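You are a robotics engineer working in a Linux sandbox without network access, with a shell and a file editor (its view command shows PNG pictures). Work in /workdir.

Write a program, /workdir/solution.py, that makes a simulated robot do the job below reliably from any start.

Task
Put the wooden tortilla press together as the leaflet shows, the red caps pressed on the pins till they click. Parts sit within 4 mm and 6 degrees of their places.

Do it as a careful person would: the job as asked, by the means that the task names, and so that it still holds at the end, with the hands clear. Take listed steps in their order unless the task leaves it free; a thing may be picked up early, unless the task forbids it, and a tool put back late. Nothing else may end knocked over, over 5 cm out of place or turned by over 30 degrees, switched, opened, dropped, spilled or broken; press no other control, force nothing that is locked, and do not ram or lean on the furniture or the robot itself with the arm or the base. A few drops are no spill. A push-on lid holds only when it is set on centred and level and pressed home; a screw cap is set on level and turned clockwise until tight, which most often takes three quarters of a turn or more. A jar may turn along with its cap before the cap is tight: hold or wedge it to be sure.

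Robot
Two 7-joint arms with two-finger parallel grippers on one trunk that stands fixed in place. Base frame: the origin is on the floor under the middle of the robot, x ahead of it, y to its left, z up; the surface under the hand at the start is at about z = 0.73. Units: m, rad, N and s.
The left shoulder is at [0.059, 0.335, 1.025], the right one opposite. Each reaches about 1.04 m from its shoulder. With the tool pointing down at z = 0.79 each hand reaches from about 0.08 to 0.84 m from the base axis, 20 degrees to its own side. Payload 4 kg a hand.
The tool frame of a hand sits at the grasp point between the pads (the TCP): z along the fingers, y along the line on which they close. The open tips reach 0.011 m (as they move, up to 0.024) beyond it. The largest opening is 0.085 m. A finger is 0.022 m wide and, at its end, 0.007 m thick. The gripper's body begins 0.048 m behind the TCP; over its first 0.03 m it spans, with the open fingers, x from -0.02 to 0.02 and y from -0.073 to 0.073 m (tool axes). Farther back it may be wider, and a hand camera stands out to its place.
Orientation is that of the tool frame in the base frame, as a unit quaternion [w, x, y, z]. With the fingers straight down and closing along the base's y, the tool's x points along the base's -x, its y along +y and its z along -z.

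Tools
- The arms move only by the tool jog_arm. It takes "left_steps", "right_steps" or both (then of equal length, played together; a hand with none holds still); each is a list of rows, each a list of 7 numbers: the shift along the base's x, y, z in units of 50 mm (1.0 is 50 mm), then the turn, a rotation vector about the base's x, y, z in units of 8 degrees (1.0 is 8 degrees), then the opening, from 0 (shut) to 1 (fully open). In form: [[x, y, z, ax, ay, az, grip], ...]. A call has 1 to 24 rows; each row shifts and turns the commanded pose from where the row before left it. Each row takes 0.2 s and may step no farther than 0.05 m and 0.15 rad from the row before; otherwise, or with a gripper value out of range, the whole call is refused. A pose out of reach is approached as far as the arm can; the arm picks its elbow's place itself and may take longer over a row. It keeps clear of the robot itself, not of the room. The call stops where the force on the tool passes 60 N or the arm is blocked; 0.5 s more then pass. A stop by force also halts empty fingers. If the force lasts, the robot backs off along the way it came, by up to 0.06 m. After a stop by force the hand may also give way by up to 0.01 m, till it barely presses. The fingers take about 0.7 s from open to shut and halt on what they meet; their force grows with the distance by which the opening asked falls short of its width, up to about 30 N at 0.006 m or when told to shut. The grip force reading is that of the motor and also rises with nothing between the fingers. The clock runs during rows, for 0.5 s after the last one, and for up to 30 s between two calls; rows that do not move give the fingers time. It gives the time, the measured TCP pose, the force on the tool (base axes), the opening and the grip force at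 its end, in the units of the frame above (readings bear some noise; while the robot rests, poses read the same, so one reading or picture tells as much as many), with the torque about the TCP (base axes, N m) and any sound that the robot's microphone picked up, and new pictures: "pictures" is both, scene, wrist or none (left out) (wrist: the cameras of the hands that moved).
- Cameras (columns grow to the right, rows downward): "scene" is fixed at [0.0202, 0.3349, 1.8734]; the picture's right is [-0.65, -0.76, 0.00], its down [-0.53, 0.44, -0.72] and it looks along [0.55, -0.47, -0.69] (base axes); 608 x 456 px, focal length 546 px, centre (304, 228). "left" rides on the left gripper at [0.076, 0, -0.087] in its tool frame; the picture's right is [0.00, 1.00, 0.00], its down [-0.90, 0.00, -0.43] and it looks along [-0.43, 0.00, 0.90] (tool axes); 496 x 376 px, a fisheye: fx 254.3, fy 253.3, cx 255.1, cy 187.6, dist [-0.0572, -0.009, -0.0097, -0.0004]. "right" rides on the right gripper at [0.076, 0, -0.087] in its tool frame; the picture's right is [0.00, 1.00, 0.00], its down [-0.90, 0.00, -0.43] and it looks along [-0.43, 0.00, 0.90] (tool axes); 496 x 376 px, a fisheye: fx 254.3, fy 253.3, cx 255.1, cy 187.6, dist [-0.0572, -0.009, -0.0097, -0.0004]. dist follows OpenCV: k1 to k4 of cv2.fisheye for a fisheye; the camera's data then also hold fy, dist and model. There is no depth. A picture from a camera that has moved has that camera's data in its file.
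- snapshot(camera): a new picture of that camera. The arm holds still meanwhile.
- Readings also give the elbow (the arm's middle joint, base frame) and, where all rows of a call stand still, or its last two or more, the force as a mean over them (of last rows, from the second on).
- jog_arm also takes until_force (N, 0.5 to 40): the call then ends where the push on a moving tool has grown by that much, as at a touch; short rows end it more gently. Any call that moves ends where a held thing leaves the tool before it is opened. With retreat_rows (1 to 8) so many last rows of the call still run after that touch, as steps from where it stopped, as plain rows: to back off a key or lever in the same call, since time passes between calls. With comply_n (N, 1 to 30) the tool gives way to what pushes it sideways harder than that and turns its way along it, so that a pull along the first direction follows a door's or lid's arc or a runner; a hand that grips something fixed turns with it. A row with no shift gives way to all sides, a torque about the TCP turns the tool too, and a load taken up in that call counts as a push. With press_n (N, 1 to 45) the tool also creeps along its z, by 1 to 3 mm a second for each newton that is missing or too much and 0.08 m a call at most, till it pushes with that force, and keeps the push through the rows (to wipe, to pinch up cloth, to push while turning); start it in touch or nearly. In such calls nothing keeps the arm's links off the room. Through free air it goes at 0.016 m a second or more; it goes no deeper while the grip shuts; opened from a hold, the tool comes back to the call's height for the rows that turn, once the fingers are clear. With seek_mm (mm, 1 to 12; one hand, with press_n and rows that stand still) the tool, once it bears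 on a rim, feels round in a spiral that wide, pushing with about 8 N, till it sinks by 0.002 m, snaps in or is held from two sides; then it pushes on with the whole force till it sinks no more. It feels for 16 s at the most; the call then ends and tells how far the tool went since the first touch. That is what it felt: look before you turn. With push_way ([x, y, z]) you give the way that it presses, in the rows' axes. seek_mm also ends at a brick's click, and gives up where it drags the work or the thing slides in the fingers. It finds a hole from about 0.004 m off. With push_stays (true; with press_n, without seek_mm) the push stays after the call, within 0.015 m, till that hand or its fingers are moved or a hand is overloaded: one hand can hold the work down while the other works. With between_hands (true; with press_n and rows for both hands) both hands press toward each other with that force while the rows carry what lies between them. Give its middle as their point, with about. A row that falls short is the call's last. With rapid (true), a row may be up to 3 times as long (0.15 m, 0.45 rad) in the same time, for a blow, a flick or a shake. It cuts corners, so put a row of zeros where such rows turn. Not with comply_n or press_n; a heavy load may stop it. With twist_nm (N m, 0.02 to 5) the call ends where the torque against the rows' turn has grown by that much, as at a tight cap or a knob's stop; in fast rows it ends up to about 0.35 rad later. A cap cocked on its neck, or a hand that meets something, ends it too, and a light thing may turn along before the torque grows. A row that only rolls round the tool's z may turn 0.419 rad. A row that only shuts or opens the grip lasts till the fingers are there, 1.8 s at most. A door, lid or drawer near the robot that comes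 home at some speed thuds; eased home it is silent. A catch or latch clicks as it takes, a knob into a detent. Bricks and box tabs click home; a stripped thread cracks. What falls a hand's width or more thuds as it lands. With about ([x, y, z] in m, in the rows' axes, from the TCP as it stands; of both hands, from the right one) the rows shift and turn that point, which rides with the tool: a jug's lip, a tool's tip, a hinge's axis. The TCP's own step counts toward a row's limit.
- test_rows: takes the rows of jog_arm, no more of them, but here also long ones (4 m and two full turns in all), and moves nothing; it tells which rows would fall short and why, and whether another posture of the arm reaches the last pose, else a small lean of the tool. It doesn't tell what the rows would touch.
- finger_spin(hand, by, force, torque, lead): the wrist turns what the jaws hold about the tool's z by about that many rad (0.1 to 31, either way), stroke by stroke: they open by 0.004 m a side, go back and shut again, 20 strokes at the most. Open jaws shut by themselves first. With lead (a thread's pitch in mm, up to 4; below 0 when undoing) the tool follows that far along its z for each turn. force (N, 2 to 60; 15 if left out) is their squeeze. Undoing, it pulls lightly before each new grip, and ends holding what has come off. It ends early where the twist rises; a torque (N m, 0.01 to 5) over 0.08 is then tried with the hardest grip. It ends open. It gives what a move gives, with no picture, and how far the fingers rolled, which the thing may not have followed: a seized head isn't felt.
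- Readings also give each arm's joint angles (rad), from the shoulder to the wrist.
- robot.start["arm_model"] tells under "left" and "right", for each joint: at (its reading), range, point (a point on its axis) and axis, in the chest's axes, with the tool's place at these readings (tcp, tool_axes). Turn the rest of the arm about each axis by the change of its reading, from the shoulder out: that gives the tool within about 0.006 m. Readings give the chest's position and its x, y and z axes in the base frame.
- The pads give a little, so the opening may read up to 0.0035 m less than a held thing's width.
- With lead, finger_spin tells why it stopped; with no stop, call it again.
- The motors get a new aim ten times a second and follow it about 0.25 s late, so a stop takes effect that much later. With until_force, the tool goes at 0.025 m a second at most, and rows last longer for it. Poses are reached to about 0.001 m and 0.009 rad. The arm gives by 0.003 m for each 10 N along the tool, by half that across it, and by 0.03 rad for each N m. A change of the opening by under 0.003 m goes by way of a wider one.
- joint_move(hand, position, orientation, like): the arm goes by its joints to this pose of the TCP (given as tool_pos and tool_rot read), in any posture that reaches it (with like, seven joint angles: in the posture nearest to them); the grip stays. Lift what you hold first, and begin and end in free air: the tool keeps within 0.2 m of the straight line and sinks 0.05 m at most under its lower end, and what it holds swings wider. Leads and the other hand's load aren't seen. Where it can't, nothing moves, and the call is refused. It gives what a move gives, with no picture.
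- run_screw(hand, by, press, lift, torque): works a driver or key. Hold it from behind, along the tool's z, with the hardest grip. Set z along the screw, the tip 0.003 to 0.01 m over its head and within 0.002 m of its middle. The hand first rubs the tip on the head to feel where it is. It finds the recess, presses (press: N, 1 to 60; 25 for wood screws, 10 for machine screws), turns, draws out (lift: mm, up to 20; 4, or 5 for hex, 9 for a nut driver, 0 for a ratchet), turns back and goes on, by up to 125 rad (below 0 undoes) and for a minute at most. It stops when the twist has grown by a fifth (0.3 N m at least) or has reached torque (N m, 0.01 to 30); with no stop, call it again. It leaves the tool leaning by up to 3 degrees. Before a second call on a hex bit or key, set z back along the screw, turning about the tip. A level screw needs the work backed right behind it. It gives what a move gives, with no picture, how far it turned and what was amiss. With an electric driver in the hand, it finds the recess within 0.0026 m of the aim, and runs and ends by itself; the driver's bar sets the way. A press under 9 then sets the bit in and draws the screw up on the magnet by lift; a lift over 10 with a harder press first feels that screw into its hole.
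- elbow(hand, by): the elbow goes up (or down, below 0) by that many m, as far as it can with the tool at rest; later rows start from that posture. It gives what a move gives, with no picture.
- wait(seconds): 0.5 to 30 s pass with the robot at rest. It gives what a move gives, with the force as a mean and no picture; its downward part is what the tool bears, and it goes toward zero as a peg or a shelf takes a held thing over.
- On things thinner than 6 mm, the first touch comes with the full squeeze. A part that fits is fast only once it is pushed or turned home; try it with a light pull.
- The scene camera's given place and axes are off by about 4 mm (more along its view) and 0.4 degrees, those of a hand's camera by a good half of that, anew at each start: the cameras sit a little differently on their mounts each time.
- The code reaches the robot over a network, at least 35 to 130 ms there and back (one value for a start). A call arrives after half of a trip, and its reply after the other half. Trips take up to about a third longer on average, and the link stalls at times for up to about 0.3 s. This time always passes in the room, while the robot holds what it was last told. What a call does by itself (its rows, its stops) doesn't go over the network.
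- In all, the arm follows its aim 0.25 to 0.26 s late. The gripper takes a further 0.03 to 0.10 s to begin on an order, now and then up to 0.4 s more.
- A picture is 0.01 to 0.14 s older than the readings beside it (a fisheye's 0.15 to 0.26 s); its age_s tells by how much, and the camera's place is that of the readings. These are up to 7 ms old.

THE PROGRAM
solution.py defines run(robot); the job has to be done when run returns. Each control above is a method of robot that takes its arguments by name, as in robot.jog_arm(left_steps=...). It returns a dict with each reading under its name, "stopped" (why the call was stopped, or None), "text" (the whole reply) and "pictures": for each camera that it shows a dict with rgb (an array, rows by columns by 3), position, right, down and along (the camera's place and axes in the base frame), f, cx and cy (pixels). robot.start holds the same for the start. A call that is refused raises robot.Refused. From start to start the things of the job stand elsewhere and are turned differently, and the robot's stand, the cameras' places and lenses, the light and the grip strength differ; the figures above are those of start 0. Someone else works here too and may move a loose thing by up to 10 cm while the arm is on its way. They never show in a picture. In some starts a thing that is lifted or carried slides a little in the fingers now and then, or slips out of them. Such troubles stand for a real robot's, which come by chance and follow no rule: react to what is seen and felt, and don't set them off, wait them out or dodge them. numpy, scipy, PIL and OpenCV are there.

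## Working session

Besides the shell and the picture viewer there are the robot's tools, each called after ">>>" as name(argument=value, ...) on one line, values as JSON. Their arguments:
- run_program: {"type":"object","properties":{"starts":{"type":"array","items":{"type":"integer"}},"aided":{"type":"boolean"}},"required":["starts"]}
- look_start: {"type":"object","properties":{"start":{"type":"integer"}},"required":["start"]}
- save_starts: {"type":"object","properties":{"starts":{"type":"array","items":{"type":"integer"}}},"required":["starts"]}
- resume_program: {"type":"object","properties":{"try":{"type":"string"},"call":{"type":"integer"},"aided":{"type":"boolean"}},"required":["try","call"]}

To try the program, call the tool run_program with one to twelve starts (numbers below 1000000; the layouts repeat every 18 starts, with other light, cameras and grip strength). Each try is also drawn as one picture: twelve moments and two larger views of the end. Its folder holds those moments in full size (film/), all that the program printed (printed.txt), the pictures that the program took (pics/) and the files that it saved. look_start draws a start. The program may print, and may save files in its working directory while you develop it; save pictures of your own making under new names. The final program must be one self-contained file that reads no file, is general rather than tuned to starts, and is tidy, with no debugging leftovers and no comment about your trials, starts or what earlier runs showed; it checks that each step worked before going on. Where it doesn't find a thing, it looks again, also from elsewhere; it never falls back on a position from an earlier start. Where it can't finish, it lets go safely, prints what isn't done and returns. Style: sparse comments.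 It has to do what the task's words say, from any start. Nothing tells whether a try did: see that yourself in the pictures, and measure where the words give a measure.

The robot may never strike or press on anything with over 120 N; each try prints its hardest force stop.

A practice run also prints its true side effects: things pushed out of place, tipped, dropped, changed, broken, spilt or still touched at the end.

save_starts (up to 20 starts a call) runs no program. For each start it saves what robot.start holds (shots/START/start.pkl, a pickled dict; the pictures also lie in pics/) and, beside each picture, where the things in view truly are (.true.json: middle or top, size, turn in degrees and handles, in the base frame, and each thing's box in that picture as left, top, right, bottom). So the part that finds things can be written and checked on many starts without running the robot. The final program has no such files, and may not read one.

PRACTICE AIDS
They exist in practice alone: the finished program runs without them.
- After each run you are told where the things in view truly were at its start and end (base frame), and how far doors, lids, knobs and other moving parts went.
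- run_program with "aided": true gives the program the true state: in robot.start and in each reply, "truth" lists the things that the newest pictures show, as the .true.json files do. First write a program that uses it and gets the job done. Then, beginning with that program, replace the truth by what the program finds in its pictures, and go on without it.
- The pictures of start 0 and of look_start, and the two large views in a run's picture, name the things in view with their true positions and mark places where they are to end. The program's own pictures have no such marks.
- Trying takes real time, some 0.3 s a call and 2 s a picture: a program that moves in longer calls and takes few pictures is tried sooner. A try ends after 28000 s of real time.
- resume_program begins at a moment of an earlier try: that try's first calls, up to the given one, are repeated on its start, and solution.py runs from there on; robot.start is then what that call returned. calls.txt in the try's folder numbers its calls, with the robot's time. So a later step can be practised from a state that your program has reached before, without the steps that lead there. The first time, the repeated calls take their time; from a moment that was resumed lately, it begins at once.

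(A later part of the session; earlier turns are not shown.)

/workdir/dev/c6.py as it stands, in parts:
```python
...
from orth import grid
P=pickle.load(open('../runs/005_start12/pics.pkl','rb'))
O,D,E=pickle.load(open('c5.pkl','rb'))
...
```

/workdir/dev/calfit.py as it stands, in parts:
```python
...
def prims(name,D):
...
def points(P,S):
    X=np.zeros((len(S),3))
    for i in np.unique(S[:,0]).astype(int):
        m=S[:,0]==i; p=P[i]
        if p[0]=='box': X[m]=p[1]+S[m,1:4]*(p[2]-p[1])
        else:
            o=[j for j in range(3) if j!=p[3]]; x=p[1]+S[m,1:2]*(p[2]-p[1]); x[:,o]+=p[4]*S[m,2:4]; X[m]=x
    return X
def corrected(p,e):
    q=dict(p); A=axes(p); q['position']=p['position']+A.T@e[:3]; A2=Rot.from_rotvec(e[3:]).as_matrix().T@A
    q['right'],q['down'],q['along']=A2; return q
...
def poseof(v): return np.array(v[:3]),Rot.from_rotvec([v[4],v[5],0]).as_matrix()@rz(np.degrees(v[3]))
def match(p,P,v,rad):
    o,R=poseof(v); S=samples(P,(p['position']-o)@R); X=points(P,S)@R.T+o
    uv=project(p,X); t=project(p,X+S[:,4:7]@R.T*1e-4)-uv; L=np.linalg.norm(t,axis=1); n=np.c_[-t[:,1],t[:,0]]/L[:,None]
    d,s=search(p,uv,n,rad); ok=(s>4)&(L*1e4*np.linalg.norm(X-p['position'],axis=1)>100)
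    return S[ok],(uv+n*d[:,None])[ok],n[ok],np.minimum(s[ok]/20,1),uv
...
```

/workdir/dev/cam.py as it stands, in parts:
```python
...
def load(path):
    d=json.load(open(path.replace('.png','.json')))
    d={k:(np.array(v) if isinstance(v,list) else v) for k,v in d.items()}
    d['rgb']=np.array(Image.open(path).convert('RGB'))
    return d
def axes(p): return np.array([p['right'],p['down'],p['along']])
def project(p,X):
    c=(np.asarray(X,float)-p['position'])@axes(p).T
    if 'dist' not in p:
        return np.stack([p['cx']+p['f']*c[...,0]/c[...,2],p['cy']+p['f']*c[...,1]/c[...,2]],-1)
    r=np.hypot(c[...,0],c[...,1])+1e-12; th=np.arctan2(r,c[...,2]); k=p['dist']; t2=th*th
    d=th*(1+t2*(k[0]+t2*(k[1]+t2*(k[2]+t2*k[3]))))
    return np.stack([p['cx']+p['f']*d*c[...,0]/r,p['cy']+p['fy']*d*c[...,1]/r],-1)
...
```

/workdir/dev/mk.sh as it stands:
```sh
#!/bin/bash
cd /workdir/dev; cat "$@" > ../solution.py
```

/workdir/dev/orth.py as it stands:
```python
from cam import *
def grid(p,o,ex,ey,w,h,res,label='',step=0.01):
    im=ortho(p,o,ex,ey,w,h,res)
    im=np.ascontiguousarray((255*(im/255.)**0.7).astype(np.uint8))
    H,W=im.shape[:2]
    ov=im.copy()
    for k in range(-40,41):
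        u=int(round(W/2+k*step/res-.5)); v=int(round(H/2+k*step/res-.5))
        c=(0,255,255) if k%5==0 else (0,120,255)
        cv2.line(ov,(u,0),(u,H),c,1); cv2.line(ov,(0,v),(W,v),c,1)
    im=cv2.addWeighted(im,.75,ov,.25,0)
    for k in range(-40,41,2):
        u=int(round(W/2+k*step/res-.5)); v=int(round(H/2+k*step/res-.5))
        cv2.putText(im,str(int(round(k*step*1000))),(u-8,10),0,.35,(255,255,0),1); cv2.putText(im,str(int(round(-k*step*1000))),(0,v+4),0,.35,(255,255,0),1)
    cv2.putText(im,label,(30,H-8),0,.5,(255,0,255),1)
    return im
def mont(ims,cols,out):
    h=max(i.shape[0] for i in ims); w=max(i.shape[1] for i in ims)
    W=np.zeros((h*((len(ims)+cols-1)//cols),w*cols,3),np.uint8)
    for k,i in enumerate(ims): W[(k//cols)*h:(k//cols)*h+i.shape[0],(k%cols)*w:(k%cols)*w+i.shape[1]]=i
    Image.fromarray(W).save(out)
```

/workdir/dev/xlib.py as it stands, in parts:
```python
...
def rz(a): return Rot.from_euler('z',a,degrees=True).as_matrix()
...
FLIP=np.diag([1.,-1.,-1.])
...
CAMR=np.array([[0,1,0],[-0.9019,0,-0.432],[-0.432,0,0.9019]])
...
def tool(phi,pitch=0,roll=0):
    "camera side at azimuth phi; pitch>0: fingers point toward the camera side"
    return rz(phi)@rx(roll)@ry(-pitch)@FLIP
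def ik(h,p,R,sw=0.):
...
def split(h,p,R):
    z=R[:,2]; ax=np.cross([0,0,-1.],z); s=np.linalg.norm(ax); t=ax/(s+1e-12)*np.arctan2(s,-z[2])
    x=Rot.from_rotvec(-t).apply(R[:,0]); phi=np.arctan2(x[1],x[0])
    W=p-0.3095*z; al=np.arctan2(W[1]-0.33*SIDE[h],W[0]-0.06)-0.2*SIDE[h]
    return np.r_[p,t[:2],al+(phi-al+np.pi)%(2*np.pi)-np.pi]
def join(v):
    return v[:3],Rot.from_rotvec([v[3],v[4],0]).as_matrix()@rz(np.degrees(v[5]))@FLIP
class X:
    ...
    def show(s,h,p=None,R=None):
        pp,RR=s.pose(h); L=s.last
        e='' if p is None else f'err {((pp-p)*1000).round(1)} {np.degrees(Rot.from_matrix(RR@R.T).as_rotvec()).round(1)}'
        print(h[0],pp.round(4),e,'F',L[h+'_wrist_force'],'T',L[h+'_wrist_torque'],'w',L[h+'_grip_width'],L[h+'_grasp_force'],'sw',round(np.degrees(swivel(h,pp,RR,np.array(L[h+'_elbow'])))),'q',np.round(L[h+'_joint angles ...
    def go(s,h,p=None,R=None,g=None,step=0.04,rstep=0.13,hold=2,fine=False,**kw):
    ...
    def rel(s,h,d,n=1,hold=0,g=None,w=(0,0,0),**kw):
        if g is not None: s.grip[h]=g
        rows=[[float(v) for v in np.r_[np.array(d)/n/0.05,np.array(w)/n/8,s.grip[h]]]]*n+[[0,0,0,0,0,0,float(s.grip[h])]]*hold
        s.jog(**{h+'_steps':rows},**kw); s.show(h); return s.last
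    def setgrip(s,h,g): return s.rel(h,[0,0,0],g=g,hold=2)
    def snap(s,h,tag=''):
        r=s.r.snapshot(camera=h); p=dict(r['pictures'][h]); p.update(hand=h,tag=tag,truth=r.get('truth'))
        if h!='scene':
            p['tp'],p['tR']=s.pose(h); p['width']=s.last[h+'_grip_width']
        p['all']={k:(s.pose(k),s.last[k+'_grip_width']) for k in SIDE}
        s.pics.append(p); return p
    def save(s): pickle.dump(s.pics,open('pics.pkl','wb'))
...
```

View /workdir/pics/m0.png

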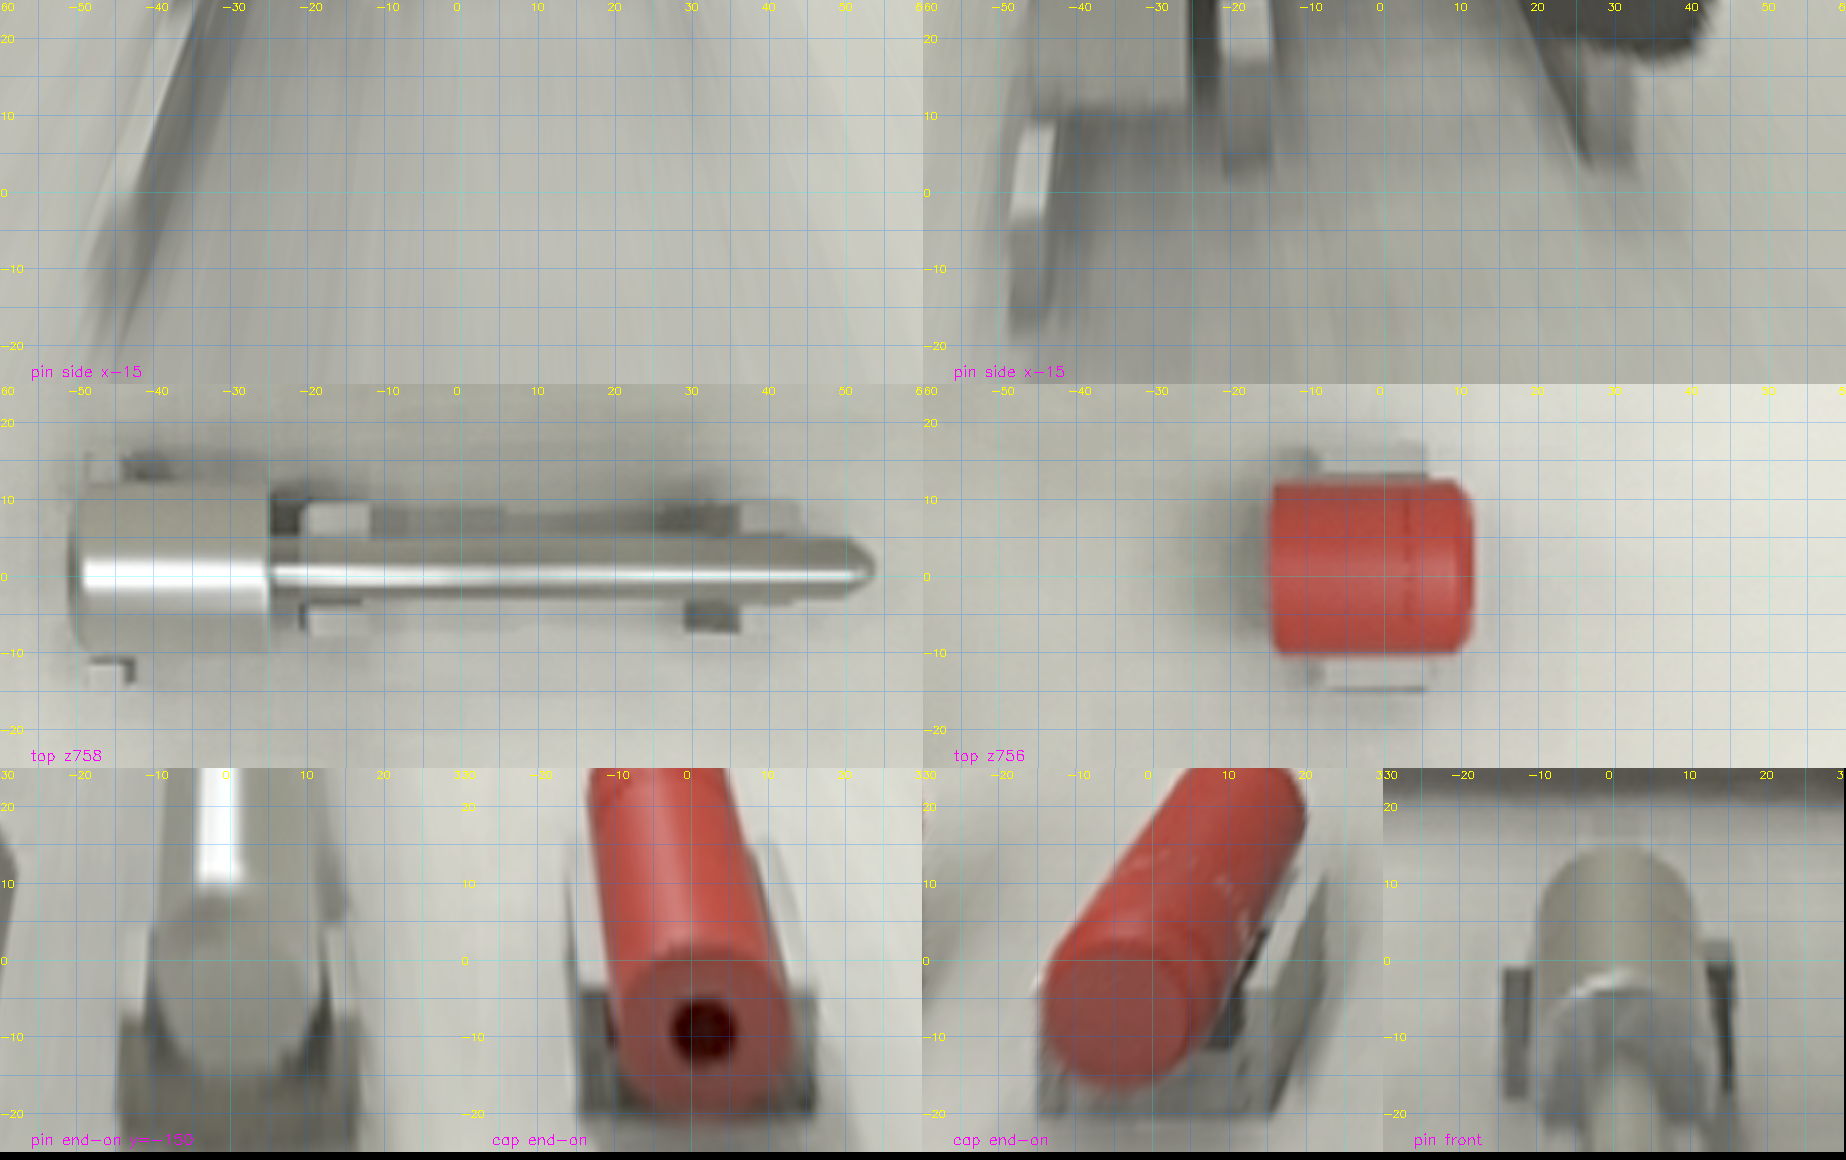

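```bash
cd /workdir/dev; cat > e4.py <<'EOF'
def fr(x,y,z,a): return np.array([x,y,z])/1e3,rz(a)
def at(F,*v): return F[0]+F[1]@np.array(v)/1e3
UP=np.array([0,0,1.])
def run(robot):
    x=X(robot)
    B=fr(607.07,64.06,742,0.24); Ld=fr(543.6,345.65,742,149.64)
    h='left'
    x.go(h,[0.42,0.3,1.04],tool(0))
    x.go('right',[0.45,-0.3,1.0],tool(-90))
    g=at(Ld,9,0,44.5)
    x.go(h,g+.08*UP,tool(149.64),g=0.6)
    x.go(h,g,fine=True)
    for k in range(3): x.last=robot.wait(seconds=0.5); x.show(h,g,tool(149.64))
    x.snap(h,'pre'); x.setgrip(h,0); x.snap(h,'lidheld')
    x.rel(h,[0,0,.12],6,4); x.snap(h,'lidheld')
    t=at(B,9,0,28+44.5)
    x.go(h,t+.12*UP,tool(0.24)); x.snap(h,'lidheld')
    x.go(h,t+.04*UP,fine=True); x.snap(h,'lidheld')
    x.rel(h,[0,0,-.045],9,until_force=6); x.last=robot.wait(seconds=0.5); x.show(h,t,tool(0.24)); x.snap(h,'lidheld')
    x.setgrip(h,.6); x.rel(h,[0,0,.1],4,2); print(x.snap(h,'lidon')['truth'])
    x.go(h,[0.5,0.35,1.0])
    h='right'
    g=np.array([.6325,-.1715+.0125,.762+.0215])
    x.go(h,g+.06*UP,tool(-90),g=0.5)
    x.go(h,g,fine=True); x.snap(h,'prepin'); x.setgrip(h,0); x.snap(h,'pinheld')
    x.rel(h,[0,0,.1],5,4); x.snap(h,'pinheld')
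    t=at(B,115,30+76+12.5+5,45.2+21.5)
    R=tool(-89.76,0,20); t=at(B,115,30+76+12.5+5,45.2)-R[:,2]*.0215
    x.go(h,[.62,0,.93],R); x.snap(h,'pinheld')
    x.save()
EOF
./mk.sh xlib.py e4.py; python3 -c "
from xlib import *
for r in (20,25,30,35):
  R=tool(-90,0,r); print(R[:,2],ik('right',np.array([.722,.188,.787])-R[:,2]*.0215,R))"
```

```text
[ 3.42020143e-01  7.59437276e-17 -9.39692621e-01] None
[ 4.22618262e-01  9.38401050e-17 -9.06307787e-01] None
[ 5.00000000e-01  1.11022302e-16 -8.66025404e-01] [ 8.06587697e-01  1.32325697e+00 -1.62897898e-16  4.21658724e-01
  4.27164620e-01  1.05780867e+00 -2.52534872e+00]
[ 5.73576436e-01  1.27359553e-16 -8.19152044e-01] [ 8.31675231e-01  1.26323697e+00  3.48646290e-16  6.12121603e-01
  5.67106563e-01  9.09367572e-01 -2.67580112e+00]
```

>>> run_program(starts=[12], aided=true)

```text
start 12: the program ran to its end; ended at 59 s after 37 calls; force stops 0; side effects: wp pin1 is still touched; picture: runs/006_start12/film.png
truly, at the start (base frame, m): wooden press base middle [0.607, 0.064, 0.797], turned -90.0 degrees; wooden press lid middle [0.521, 0.359, 0.765], turned 60.0 degrees; iron saddle middle [0.701, 0.181, 0.752], turned -98.0 degrees; dark press lever middle [0.61, -0.081, 0.762], turned -90.0 degrees; hinge pin middle [0.693, -0.197, 0.762], turned -5.0 degrees; hinge pin middle [0.633, -0.198, 0.762], turned -5.0 degrees; red pin cap middle [0.563, -0.196, 0.762], turned 0.0 degrees; red pin cap middle [0.503, -0.196, 0.762], turned 0.0 degrees; white prep board middle [0.607, 0.064, 0.746], turned -90.0 degrees; dial middle [0.54, -0.61, 0.948], turned to 0.0 degrees (shut 0.0, open 355.0); kitchen timer middle [0.54, -0.61, 0.917], turned -100.0 degrees
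truly, at the end (base frame, m): wooden press base middle [0.607, 0.064, 0.797], turned -90.0 degrees; wooden press lid middle [0.635, 0.064, 0.793], turned -89.0 degrees; iron saddle middle [0.701, 0.181, 0.752], turned -98.0 degrees; dark press lever middle [0.61, -0.081, 0.762], turned -90.0 degrees; hinge pin middle [0.693, -0.197, 0.762], turned -4.0 degrees; hinge pin middle [0.629, -0.039, 0.909], turned -1.0 degrees; red pin cap middle [0.563, -0.196, 0.762], turned 0.0 degrees; red pin cap middle [0.503, -0.196, 0.762], turned 0.0 degrees; white prep board middle [0.607, 0.064, 0.746], turned -90.0 degrees; press leaflet middle [0.923, 0.012, 0.863], turned -82.0 degrees
truly, parts that move: dial turns from 0 (shut) to 355 (open) degrees: 0 at the start, 0 to 0 on the way, 0 at the end
': 0, 'foot_top_z': [0.742, 0.853]}, {'name': 'wooden press lid', 'centre': [0.635, 0.064, 0.793], 'size': [0.156, 0.21, 0.046], 'yaw': -89.0, 'tilt': 0, 'foot_top_z': [0.77, 0.816]}, {'name': 'iron saddle', 'centre': [0.701, 0.181, 0.752], 'size': [0.028, 0.056, 0.02], 'yaw': -98.0, 'tilt': 0, 'foot_top_z': [0.742, 0.762]}, {'name': 'dark press lever', 'centre': [0.61, -0.081, 0.762], 'size': [0.028, 0.266, 0.033], 'yaw': -90.0, 'tilt': 0, 'foot_top_z': [0.745, 0.778]}, {'name': 'hinge pin', 'centre': [0.693, -0.197, 0.762], 'size': [0.022, 0.022, 0.1], 'yaw': -4.0, 'tilt': 90, 'foot_top_z': [0.751, 0.773]}, {'name': 'hinge pin', 'centre': [0.633, -0.198, 0.762], 'size': [0.022, 0.022, 0.1], 'yaw': -4.0, 'tilt': 90, 'foot_top_z': [0.751, 0.773]}, {'name': 'red pin cap', 'centre': [0.563, -0.196, 0.762], 'size': [0.022, 0.022, 0.024], 'yaw': 0.0, 'tilt': 90, 'foot_top_z': [0.75, 0.774]}, {'name': 'red pin cap', 'centre': [0.503, -0.196, 0.762], 'size': [0.022, 0.022, 0.024],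 'yaw': 0.0, 'tilt': 90, 'foot_top_z': [0.75, 0.774]}, {'name': 'white prep board', 'centre': [0.607, 0.064, 0.746], 'size': [0.74, 0.33, 0.031], 'yaw': -90.0, 'tilt': 0, 'foot_top_z': [0.73, 0.761]}, {'name': 'press leaflet', 'centre': [0.923, 0.012, 0.863], 'size': [0.42, 0.193, 0.265], 'yaw': -82.0, 'tilt': 0, 'foot_top_z': [0.73, 0.995]}, {'name': 'dial', 'centre': [0.54, -0.61, 0.948], 'moves': 'turns', 'axis': [0.0, 0.0, -1.0], 'pivot': [0.54, -0.61, 0.939], 'now': 0.0, 'shut_open': [0.0, 355.0]}, {'name': 'kitchen timer', 'centre': [0.54, -0.61, 0.917], 'size': [0.062, 0.062, 0.034], 'yaw': -100.0, 'tilt': 0, 'foot_top_z': [0.9, 0.934]}]
l [0.5021 0.3522 0.9984] err [ 2.1  2.2 -1.6] [ 0.1  0.1 -0.1] F [0.9, 0.1, 0.0] T [0.02, -0.01, 0.01] w 0.0515 0.0 sw 10 q [ 1.6  0.1  1.2 -0.1] t 47.9
r [ 0.6323 -0.1588  0.8423] err [-0.2  0.2 -1.2] [ 0.1 -0.1 -0.3] F [0.1, 0.3, 0.5] T [-0.03, 0.02, 0.03] w 0.0419 0.0 sw 4 q [ 1.2  0.   1.1 -1.9] t 50.3
r [ 0.6334 -0.1592  0.7841] err [ 0.9 -0.2  0.6] [0. 0. 0.] F [0.6, -0.1, -0.7] T [0.0, 0.01, 0.02] w 0.0419 0.1 sw 4 q [ 1.2  0.1  1.  -1.9] t 52.9
r [ 0.6334 -0.1592  0.7842]  F [-0.3, 0.6, 0.4] T [0.0, 0.01, -0.05] w 0.0218 32.6 sw 4 q [ 1.2  0.1  1.  -1.9] t 54.5
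r [ 0.6335 -0.1596  0.8834]  F [0.5, 0.1, -0.6] T [0.03, -0.02, 0.02] w 0.0218 32.4 sw 3 q [ 1.1  0.   1.2 -1.9] t 56.9
r [6.210e-01 2.000e-04 9.293e-01] err [ 1.   0.2 -0.7] [-0.3 -0.1 -0. ] F [0.5, -0.1, -1.2] T [0.03, 0.0, 0.04] w 0.0218 32.8 sw 0 q [ 1.3  0.2  0.9 -2.3] t 59.2
```

```bash
cd /workdir/dev; grep -v "^\[{" ../runs/006_start12/printed.txt | head -18; cat > sheet.py <<'EOF'
import sys,pickle,glob
from orth import *
run=glob.glob(f'/workdir/runs/{int(sys.argv[1]):03d}_*')[0]
P=pickle.load(open(run+'/pics.pkl','rb'))
cols=int(sys.argv[2]); sc=float(sys.argv[3]); idx=[int(a) for a in sys.argv[4:]] or range(len(P))
ims=[]
for i in idx:
    p=P[i]; im=cv2.resize(p['rgb'],None,fx=sc,fy=sc,interpolation=cv2.INTER_CUBIC); cv2.putText(im,f"{i}{p['hand'][0]} {p['tag']}",(5,20),0,.6,(255,255,0),2); ims.append(im)
mont(ims,cols,'/workdir/pics/m0.png')
EOF
python3 sheet.py 6 4 1
```

```text
l [0.4198 0.2992 1.041 ] err [-0.2 -0.8  1. ] [ 0.2  0.1 -0.1] F [-0.8, 0.0, 0.0] T [0.0, -0.01, 0.01] w 0.0852 0.0 sw 4 q [ 1.7  0.   1.3 -0.1] t 6.6
r [ 0.4517 -0.3005  1.0002] err [ 1.7 -0.5  0.2] [ 0.1 -0.1 -0.3] F [-0.5, 0.2, -0.4] T [-0.03, 0.01, 0.04] w 0.0852 0.0 sw 2 q [ 1.7  0.   1.2 -1.7] t 15.5
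l [0.5357 0.3513 0.8659] err [-0.1  1.1 -0.6] [ 0.2 -0.2  0.2] F [0.2, -0.8, -0.1] T [0.0, -0.02, -0.01] w 0.0511 0.1 sw -8 q [ 1.7 -0.2  0.9 -2.4] t 20.7
l [0.5364 0.3497 0.7857] err [ 0.6 -0.5 -0.8] [ 0.   0.  -0.1] F [-0.1, -0.8, -1.3] T [0.03, 0.0, -0.02] w 0.0511 0.0 sw -9 q [ 1.7 -0.3  0.7 -2.3] t 23.2
l [0.5364 0.3497 0.7857] err [ 0.6 -0.5 -0.8] [ 0.2 -0.2  0.1] F [0.4, 1.1, 0.9] T [0.01, 0.03, -0.01] w 0.0511 0.1 sw -9 q [ 1.7 -0.3  0.7 -2.3] t 24.2
l [0.5364 0.3497 0.7857] err [ 0.6 -0.5 -0.8] [ 0.2 -0.2  0.1] F [-0.3, 0.0, -0.1] T [-0.01, -0.01, 0.02] w 0.0511 0.1 sw -9 q [ 1.7 -0.3  0.7 -2.3] t 25.3
l [0.5364 0.3497 0.7857] err [ 0.6 -0.5 -0.8] [ 0.2 -0.2  0.1] F [0.8, 0.4, -0.6] T [0.0, 0.03, -0.04] w 0.0511 0.0 sw -9 q [ 1.7 -0.3  0.7 -2.3] t 26.3
l [0.5363 0.3495 0.7859]  F [-0.1, -0.6, -0.5] T [0.05, -0.23, -0.13] w 0.028 32.6 sw -8 q [ 1.7 -0.3  0.7 -2.3] t 27.9
l [0.5363 0.3508 0.9054]  F [0.2, 0.1, -5.1] T [0.01, 0.02, -0.01] w 0.028 32.8 sw -9 q [ 1.6 -0.2  1.  -2.4] t 30.6
l [0.6148 0.0626 0.9356] err [-1.3 -1.5  1.1] [-0.2 -0.2  0.3] F [-0.1, -0.6, -3.7] T [-0.02, 0.0, -0.02] w 0.028 32.8 sw 19 q [ 1.   0.3  1.4 -0.6] t 35.8
l [0.6164 0.0641 0.8552] err [0.3 0.  0.7] [0. 0. 0.] F [-0.3, 0.0, -4.6] T [0.02, -0.03, -0.02] w 0.028 33.1 sw 16 q [ 1.1  0.3  1.2 -0.6] t 38.6
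STOP stopped in row 9 (left hand): the force on the tool changed by as much as was asked; the commanded pose now lies on the row's line, as far along as the tool got
   # ["stopped in row 9 (left hand): the force on the tool changed by as much as was asked; the commanded pose now lies on the row's line, as far along as the tool got"]
l [0.6158 0.0644 0.8225]  F [-1.1, -0.2, -0.9] T [0.16, -0.11, 0.07] w 0.028 32.3 sw 16 q [ 1.1  0.3  1.1 -0.6] t 41.1
l [0.6159 0.0644 0.8224] err [-0.2  0.3  7.9] [-0.2 -0.2  0.3] F [-0.7, 0.4, -2.0] T [0.22, -0.11, -0.05] w 0.028 32.9 sw 16 q [ 1.1  0.3  1.1 -0.6] t 42.1
l [0.6159 0.0643 0.8224]  F [-0.6, 0.7, -0.4] T [-0.02, -0.01, -0.04] w 0.0515 0.1 sw 16 q [ 1.1  0.3  1.1 -0.6] t 43.5
l [0.6153 0.0635 0.9227]  F [-0.3, 0.3, 0.1] T [0.01, 0.01, -0.06] w 0.0515 0.0 sw 16 q [ 1.   0.2  1.3 -0.6] t 45.3
l [0.5021 0.3522 0.9984] err [ 2.1  2.2 -1.6] [ 0.1  0.1 -0.1] F [0.9, 0.1, 0.0] T [0.02, -0.01, 0.01] w 0.0515 0.0 sw 10 q [ 1.6  0.1  1.2 -0.1] t 47.9
```

View /workdir/pics/m0.png

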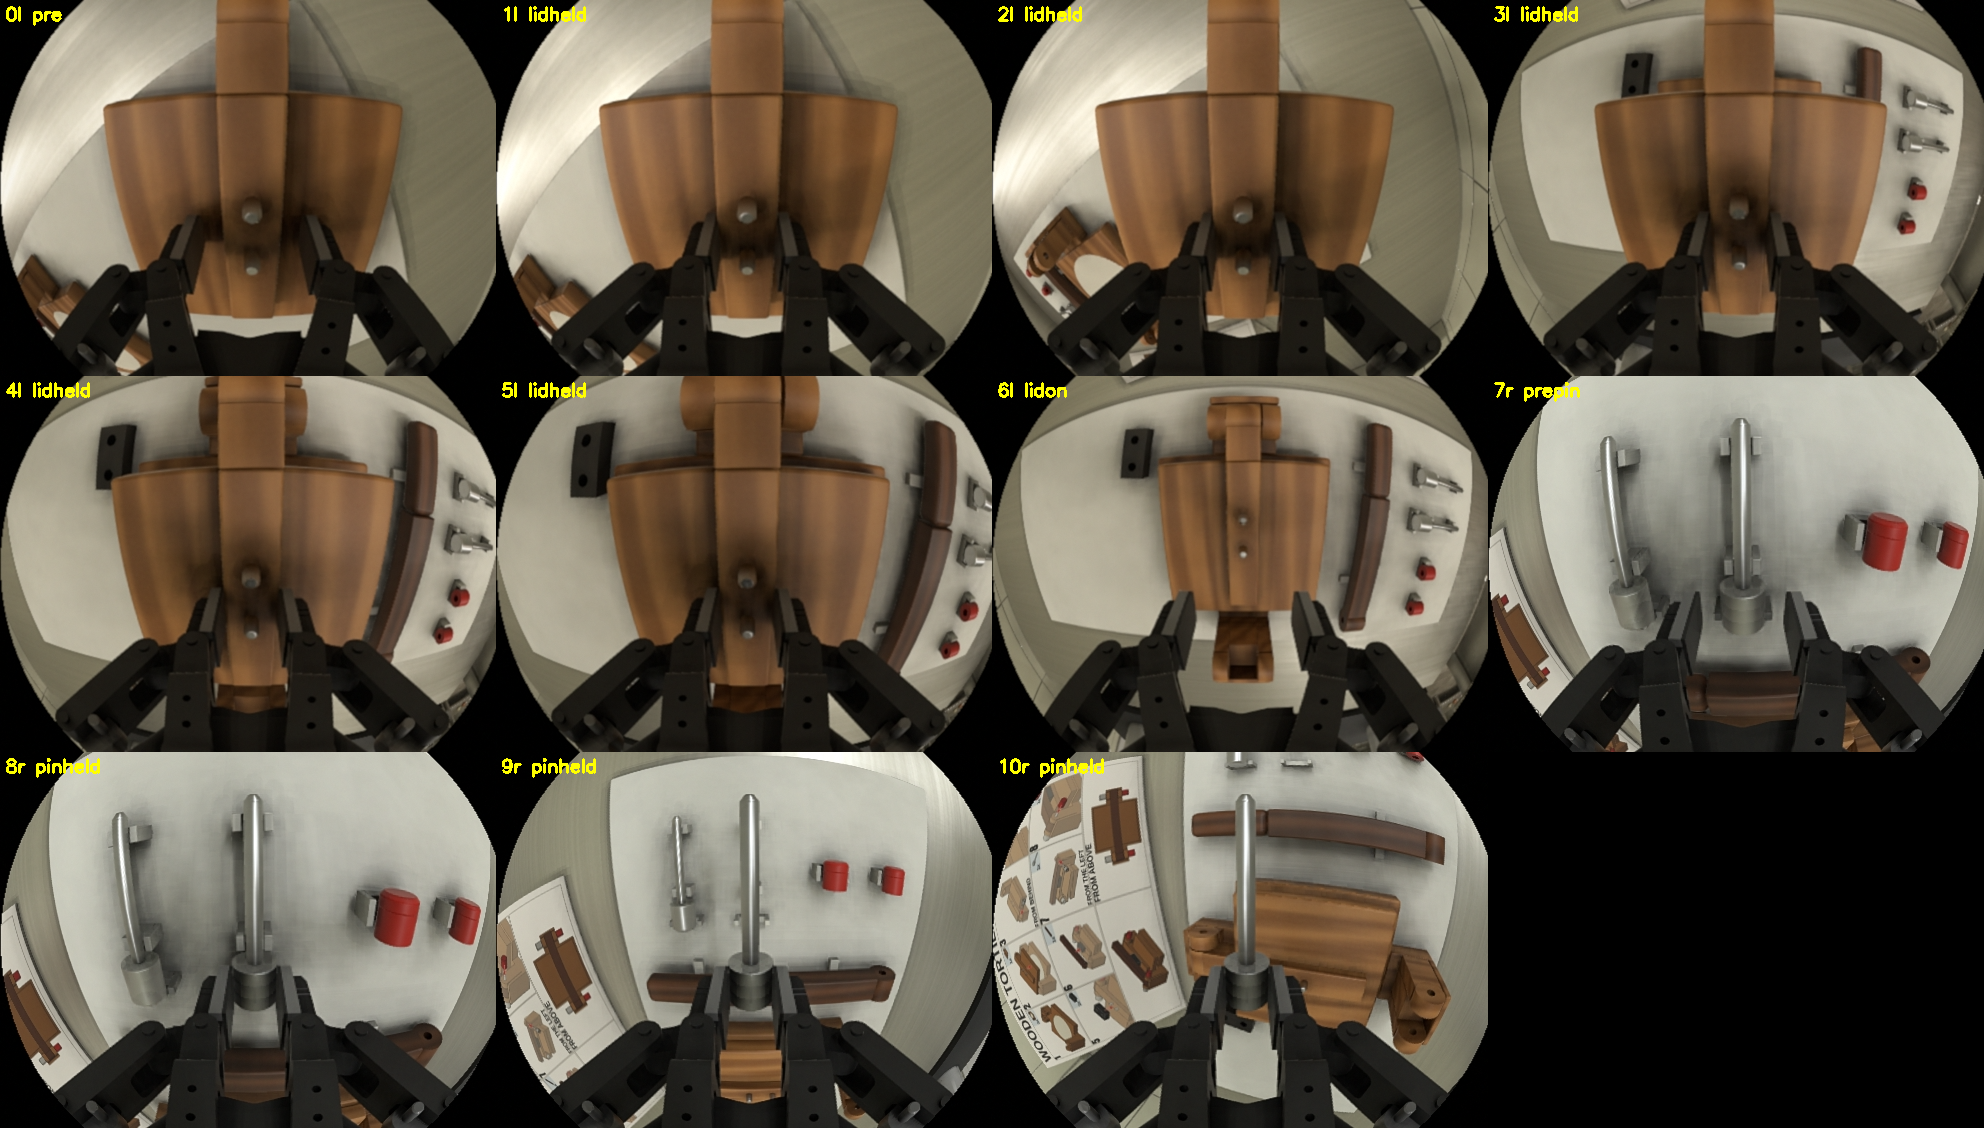

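```bash
cd /workdir/dev; cat > c7.py <<'EOF'
from calfit import *
import calfit
from xlib import *
np.set_printoptions(suppress=True,precision=2,linewidth=150)
P=pickle.load(open('../runs/006_start12/pics.pkl','rb'))
O,D,E=pickle.load(open('c5.pkl','rb'))
def gm(p):
    m=np.zeros((376,496),np.uint8); m[205:]=1; return m
calfit.gmask=gm
for i,p in enumerate(P):
    R=axes(p).T@CAMR; p['position']=p['tp']+R@[.0757,0,-.087]; q=corrected(p,E[p['hand']])
    T=lambda v:FLIP@R.T@v
    q['position']=T(q['position']-p['tp'])
    for k in('right','down','along'): q[k]=T(q[k])
    P[i]=q
v=np.array([-.009,0,-.0445,0,0,0])
for i in range(6):
    p=P[i]
    for rad in (8,6,4,3,2,2):
        S,uv,n,w,_=match(p,prims('lid',D),v,rad); X=points(prims('lid',D),S)
        v=least_squares(lambda v:((project(p,X@poseof(v)[1].T+v[:3])-uv)*n).sum(1)*w,v,loss='cauchy',f_scale=rad/4,x_scale=[.001]*3+[.01]*3).x
    print(i,v[:3]*1e3,np.degrees(v[3:]))
EOF
python3 c7.py
```

```text
0 [ -8.2   -0.34 -43.13] [-0.02  0.26  0.65]
1 [ -8.24   0.04 -43.31] [-0.02  0.2   0.7 ]
2 [ -8.2    0.2  -41.96] [-0.24  0.25  2.13]
3 [ -7.96  -0.   -46.98] [-0.05 -0.2   0.31]
4 [ -7.97   0.01 -52.06] [-0.1  -0.28  0.71]
5 [ -7.85   0.02 -50.89] [ 0.02 -0.05  2.06]
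```

```bash
cd /workdir/dev; cat > ecommon.py <<'EOF'
def fr(x,y,z,a): return np.array([x,y,z])/1e3,rz(a)
def at(F,*v): return F[0]+F[1]@np.array(v)/1e3
UP=np.array([0,0,1.])
def tr(x,cam='scene',names=('base','lid','pin','cap','saddle','lever')):
    T=x.snap(cam)['truth']
    print('   T',' | '.join(f"{t['name'].split()[-1]} {t['centre']} {t['yaw']:.0f}/{t['tilt']}" for t in T if t['name'].split()[-1] in names))
EOF
cat > e5.py <<'EOF'
def run(robot):
    x=X(robot); x.grip['right']=0
    B=fr(607.07,64.06,742,0.24); h='right'
    R=tool(-89.76,0,34); t=at(B,115,30+76+12.5+5,45.2)-R[:,2]*.0221+R[:,0]*0.0
    x.go(h,t+.07*UP,R); x.go(h,t,R)
    for k in range(4): x.go(h,t,R,hold=0)
    x.snap(h,'pinheld'); tr(x,h)
    for k in range(8):
        r=x.rel(h,B[1]@[0,-.011,0],5,2,until_force=8)
        if k in(0,2,6): tr(x,h)
        if r['stopped']: break
    tr(x,h)
    x.rel(h,[0,0,0],2)
    x.save()
EOF
./mk.sh xlib.py ecommon.py e5.py; tail -3 ../runs/006_start12/calls.txt
```

```text
35 57.0 s snapshot
36 59.2 s jog_arm
37 59.2 s snapshot
```

>>> resume_program(try="006_start12", call=36, aided=true)

```text
start 12: the program ran to its end; ended at 83 s after 21 calls; force stops 0; side effects: wp pin1 is still touched; picture: runs/007_start12/film.png
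truly, at the start (base frame, m): wooden press base middle [0.607, 0.064, 0.797], turned -90.0 degrees; wooden press lid middle [0.521, 0.359, 0.765], turned 60.0 degrees; iron saddle middle [0.701, 0.181, 0.752], turned -98.0 degrees; dark press lever middle [0.61, -0.081, 0.762], turned -90.0 degrees; hinge pin middle [0.693, -0.197, 0.762], turned -5.0 degrees; hinge pin middle [0.633, -0.198, 0.762], turned -5.0 degrees; red pin cap middle [0.563, -0.196, 0.762], turned 0.0 degrees; red pin cap middle [0.503, -0.196, 0.762], turned 0.0 degrees; white prep board middle [0.607, 0.064, 0.746], turned -90.0 degrees; dial middle [0.54, -0.61, 0.948], turned to 0.0 degrees (shut 0.0, open 355.0); kitchen timer middle [0.54, -0.61, 0.917], turned -100.0 degrees
truly, at the end (base frame, m): wooden press base middle [0.606, 0.062, 0.797], turned -91.0 degrees; wooden press lid middle [0.633, 0.061, 0.793], turned -91.0 degrees; iron saddle middle [0.701, 0.181, 0.752], turned -98.0 degrees; dark press lever middle [0.61, -0.081, 0.762], turned -90.0 degrees; hinge pin middle [0.693, -0.197, 0.762], turned -1.0 degrees; hinge pin middle [0.721, 0.065, 0.788], turned 1.0 degrees; red pin cap middle [0.563, -0.196, 0.762], turned 0.0 degrees; red pin cap middle [0.503, -0.196, 0.762], turned 0.0 degrees; white prep board middle [0.607, 0.064, 0.746], turned -90.0 degrees; press leaflet middle [0.923, 0.012, 0.863], turned -82.0 degrees
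truly, parts that move: dial turns from 0 (shut) to 355 (open) degrees: 0 at the start, 0 to 0 on the way, 0 at the end
32.7 sw -9 q [ 0.6  0.3  0.9 -2.6] t 65.5
   T base [0.607, 0.064, 0.797] -90/0 | lid [0.635, 0.065, 0.793] -90/0 | saddle [0.701, 0.181, 0.752] -98/0 | lever [0.61, -0.081, 0.762] -90/0 | pin [0.693, -0.197, 0.762] -4/90 | pin [0.721, 0.151, 0.788] 0/90 | cap [0.563, -0.196, 0.762] 0/90 | cap [0.503, -0.196, 0.762] 0/90
r [0.7088 0.1774 0.8063]  F [1.2, -0.3, -2.0] T [0.15, 0.02, 0.03] w 0.022 32.6 sw -8 q [ 0.7  0.3  0.9 -2.6] t 67.6
   T base [0.607, 0.064, 0.797] -90/0 | lid [0.635, 0.065, 0.793] -90/0 | saddle [0.701, 0.181, 0.752] -98/0 | lever [0.61, -0.081, 0.762] -90/0 | pin [0.693, -0.197, 0.762] -3/90 | pin [0.721, 0.14, 0.788] 0/90 | cap [0.563, -0.196, 0.762] 0/90 | cap [0.503, -0.196, 0.762] 0/90
r [0.7087 0.167  0.806 ]  F [1.1, 0.2, -2.1] T [0.06, 0.04, -0.02] w 0.022 32.8 sw -9 q [ 0.7  0.3  0.8 -2.6] t 69.6
r [0.7092 0.1552 0.8061]  F [0.3, 0.7, -0.6] T [0.07, 0.01, -0.01] w 0.022 32.5 sw -8 q [ 0.8  0.3  0.8 -2.6] t 71.6
   T base [0.607, 0.064, 0.797] -90/0 | lid [0.634, 0.064, 0.793] -90/0 | saddle [0.701, 0.181, 0.752] -98/0 | lever [0.61, -0.081, 0.762] -90/0 | pin [0.693, -0.197, 0.762] -3/90 | pin [0.722, 0.117, 0.788] 0/90 | cap [0.563, -0.196, 0.762] 0/90 | cap [0.503, -0.196, 0.762] 0/90
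r [0.7087 0.1448 0.8063]  F [0.5, 0.3, -2.4] T [0.12, 0.03, 0.05] w 0.022 32.7 sw -10 q [ 0.8  0.3  0.7 -2.6] t 73.6
r [0.7089 0.1336 0.8065]  F [-0.8, -0.8, -3.4] T [0.11, 0.03, -0.04] w 0.022 32.9 sw -9 q [ 0.9  0.3  0.7 -2.6] t 75.6
r [0.7089 0.1231 0.8065]  F [0.0, 0.2, -2.8] T [0.15, 0.06, 0.06] w 0.022 32.6 sw -10 q [ 0.9  0.3  0.7 -2.6] t 77.5
r [0.709  0.1118 0.8062]  F [1.9, 0.3, -3.5] T [0.02, 0.01, 0.0] w 0.022 32.8 sw -10 q [ 1.   0.3  0.6 -2.6] t 79.5
   T base [0.607, 0.064, 0.797] -90/0 | lid [0.633, 0.064, 0.793] -90/0 | saddle [0.701, 0.181, 0.752] -98/0 | lever [0.61, -0.081, 0.762] -90/0 | pin [0.693, -0.197, 0.762] -2/90 | pin [0.721, 0.074, 0.788] 0/90 | cap [0.563, -0.196, 0.762] 0/90 | cap [0.503, -0.196, 0.762] 0/90
r [0.7086 0.1025 0.8064]  F [2.9, 2.8, -4.0] T [0.14, 0.0, -0.01] w 0.022 33.0 sw -10 q [ 1.   0.3  0.6 -2.6] t 81.5
   T base [0.606, 0.062, 0.797] -91/0 | lid [0.633, 0.061, 0.793] -91/0 | saddle [0.701, 0.181, 0.752] -98/0 | lever [0.61, -0.081, 0.762] -90/0 | pin [0.693, -0.197, 0.762] -1/90 | pin [0.721, 0.065, 0.788] 1/90 | cap [0.563, -0.196, 0.762] 0/90 | cap [0.503, -0.196, 0.762] 0/90
r [0.7086 0.1025 0.8064]  F [2.7, 4.1, -4.3] T [0.1, 0.02, -0.05] w 0.022 32.7 sw -10 q [ 1.   0.3  0.6 -2.6] t 82.5
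```

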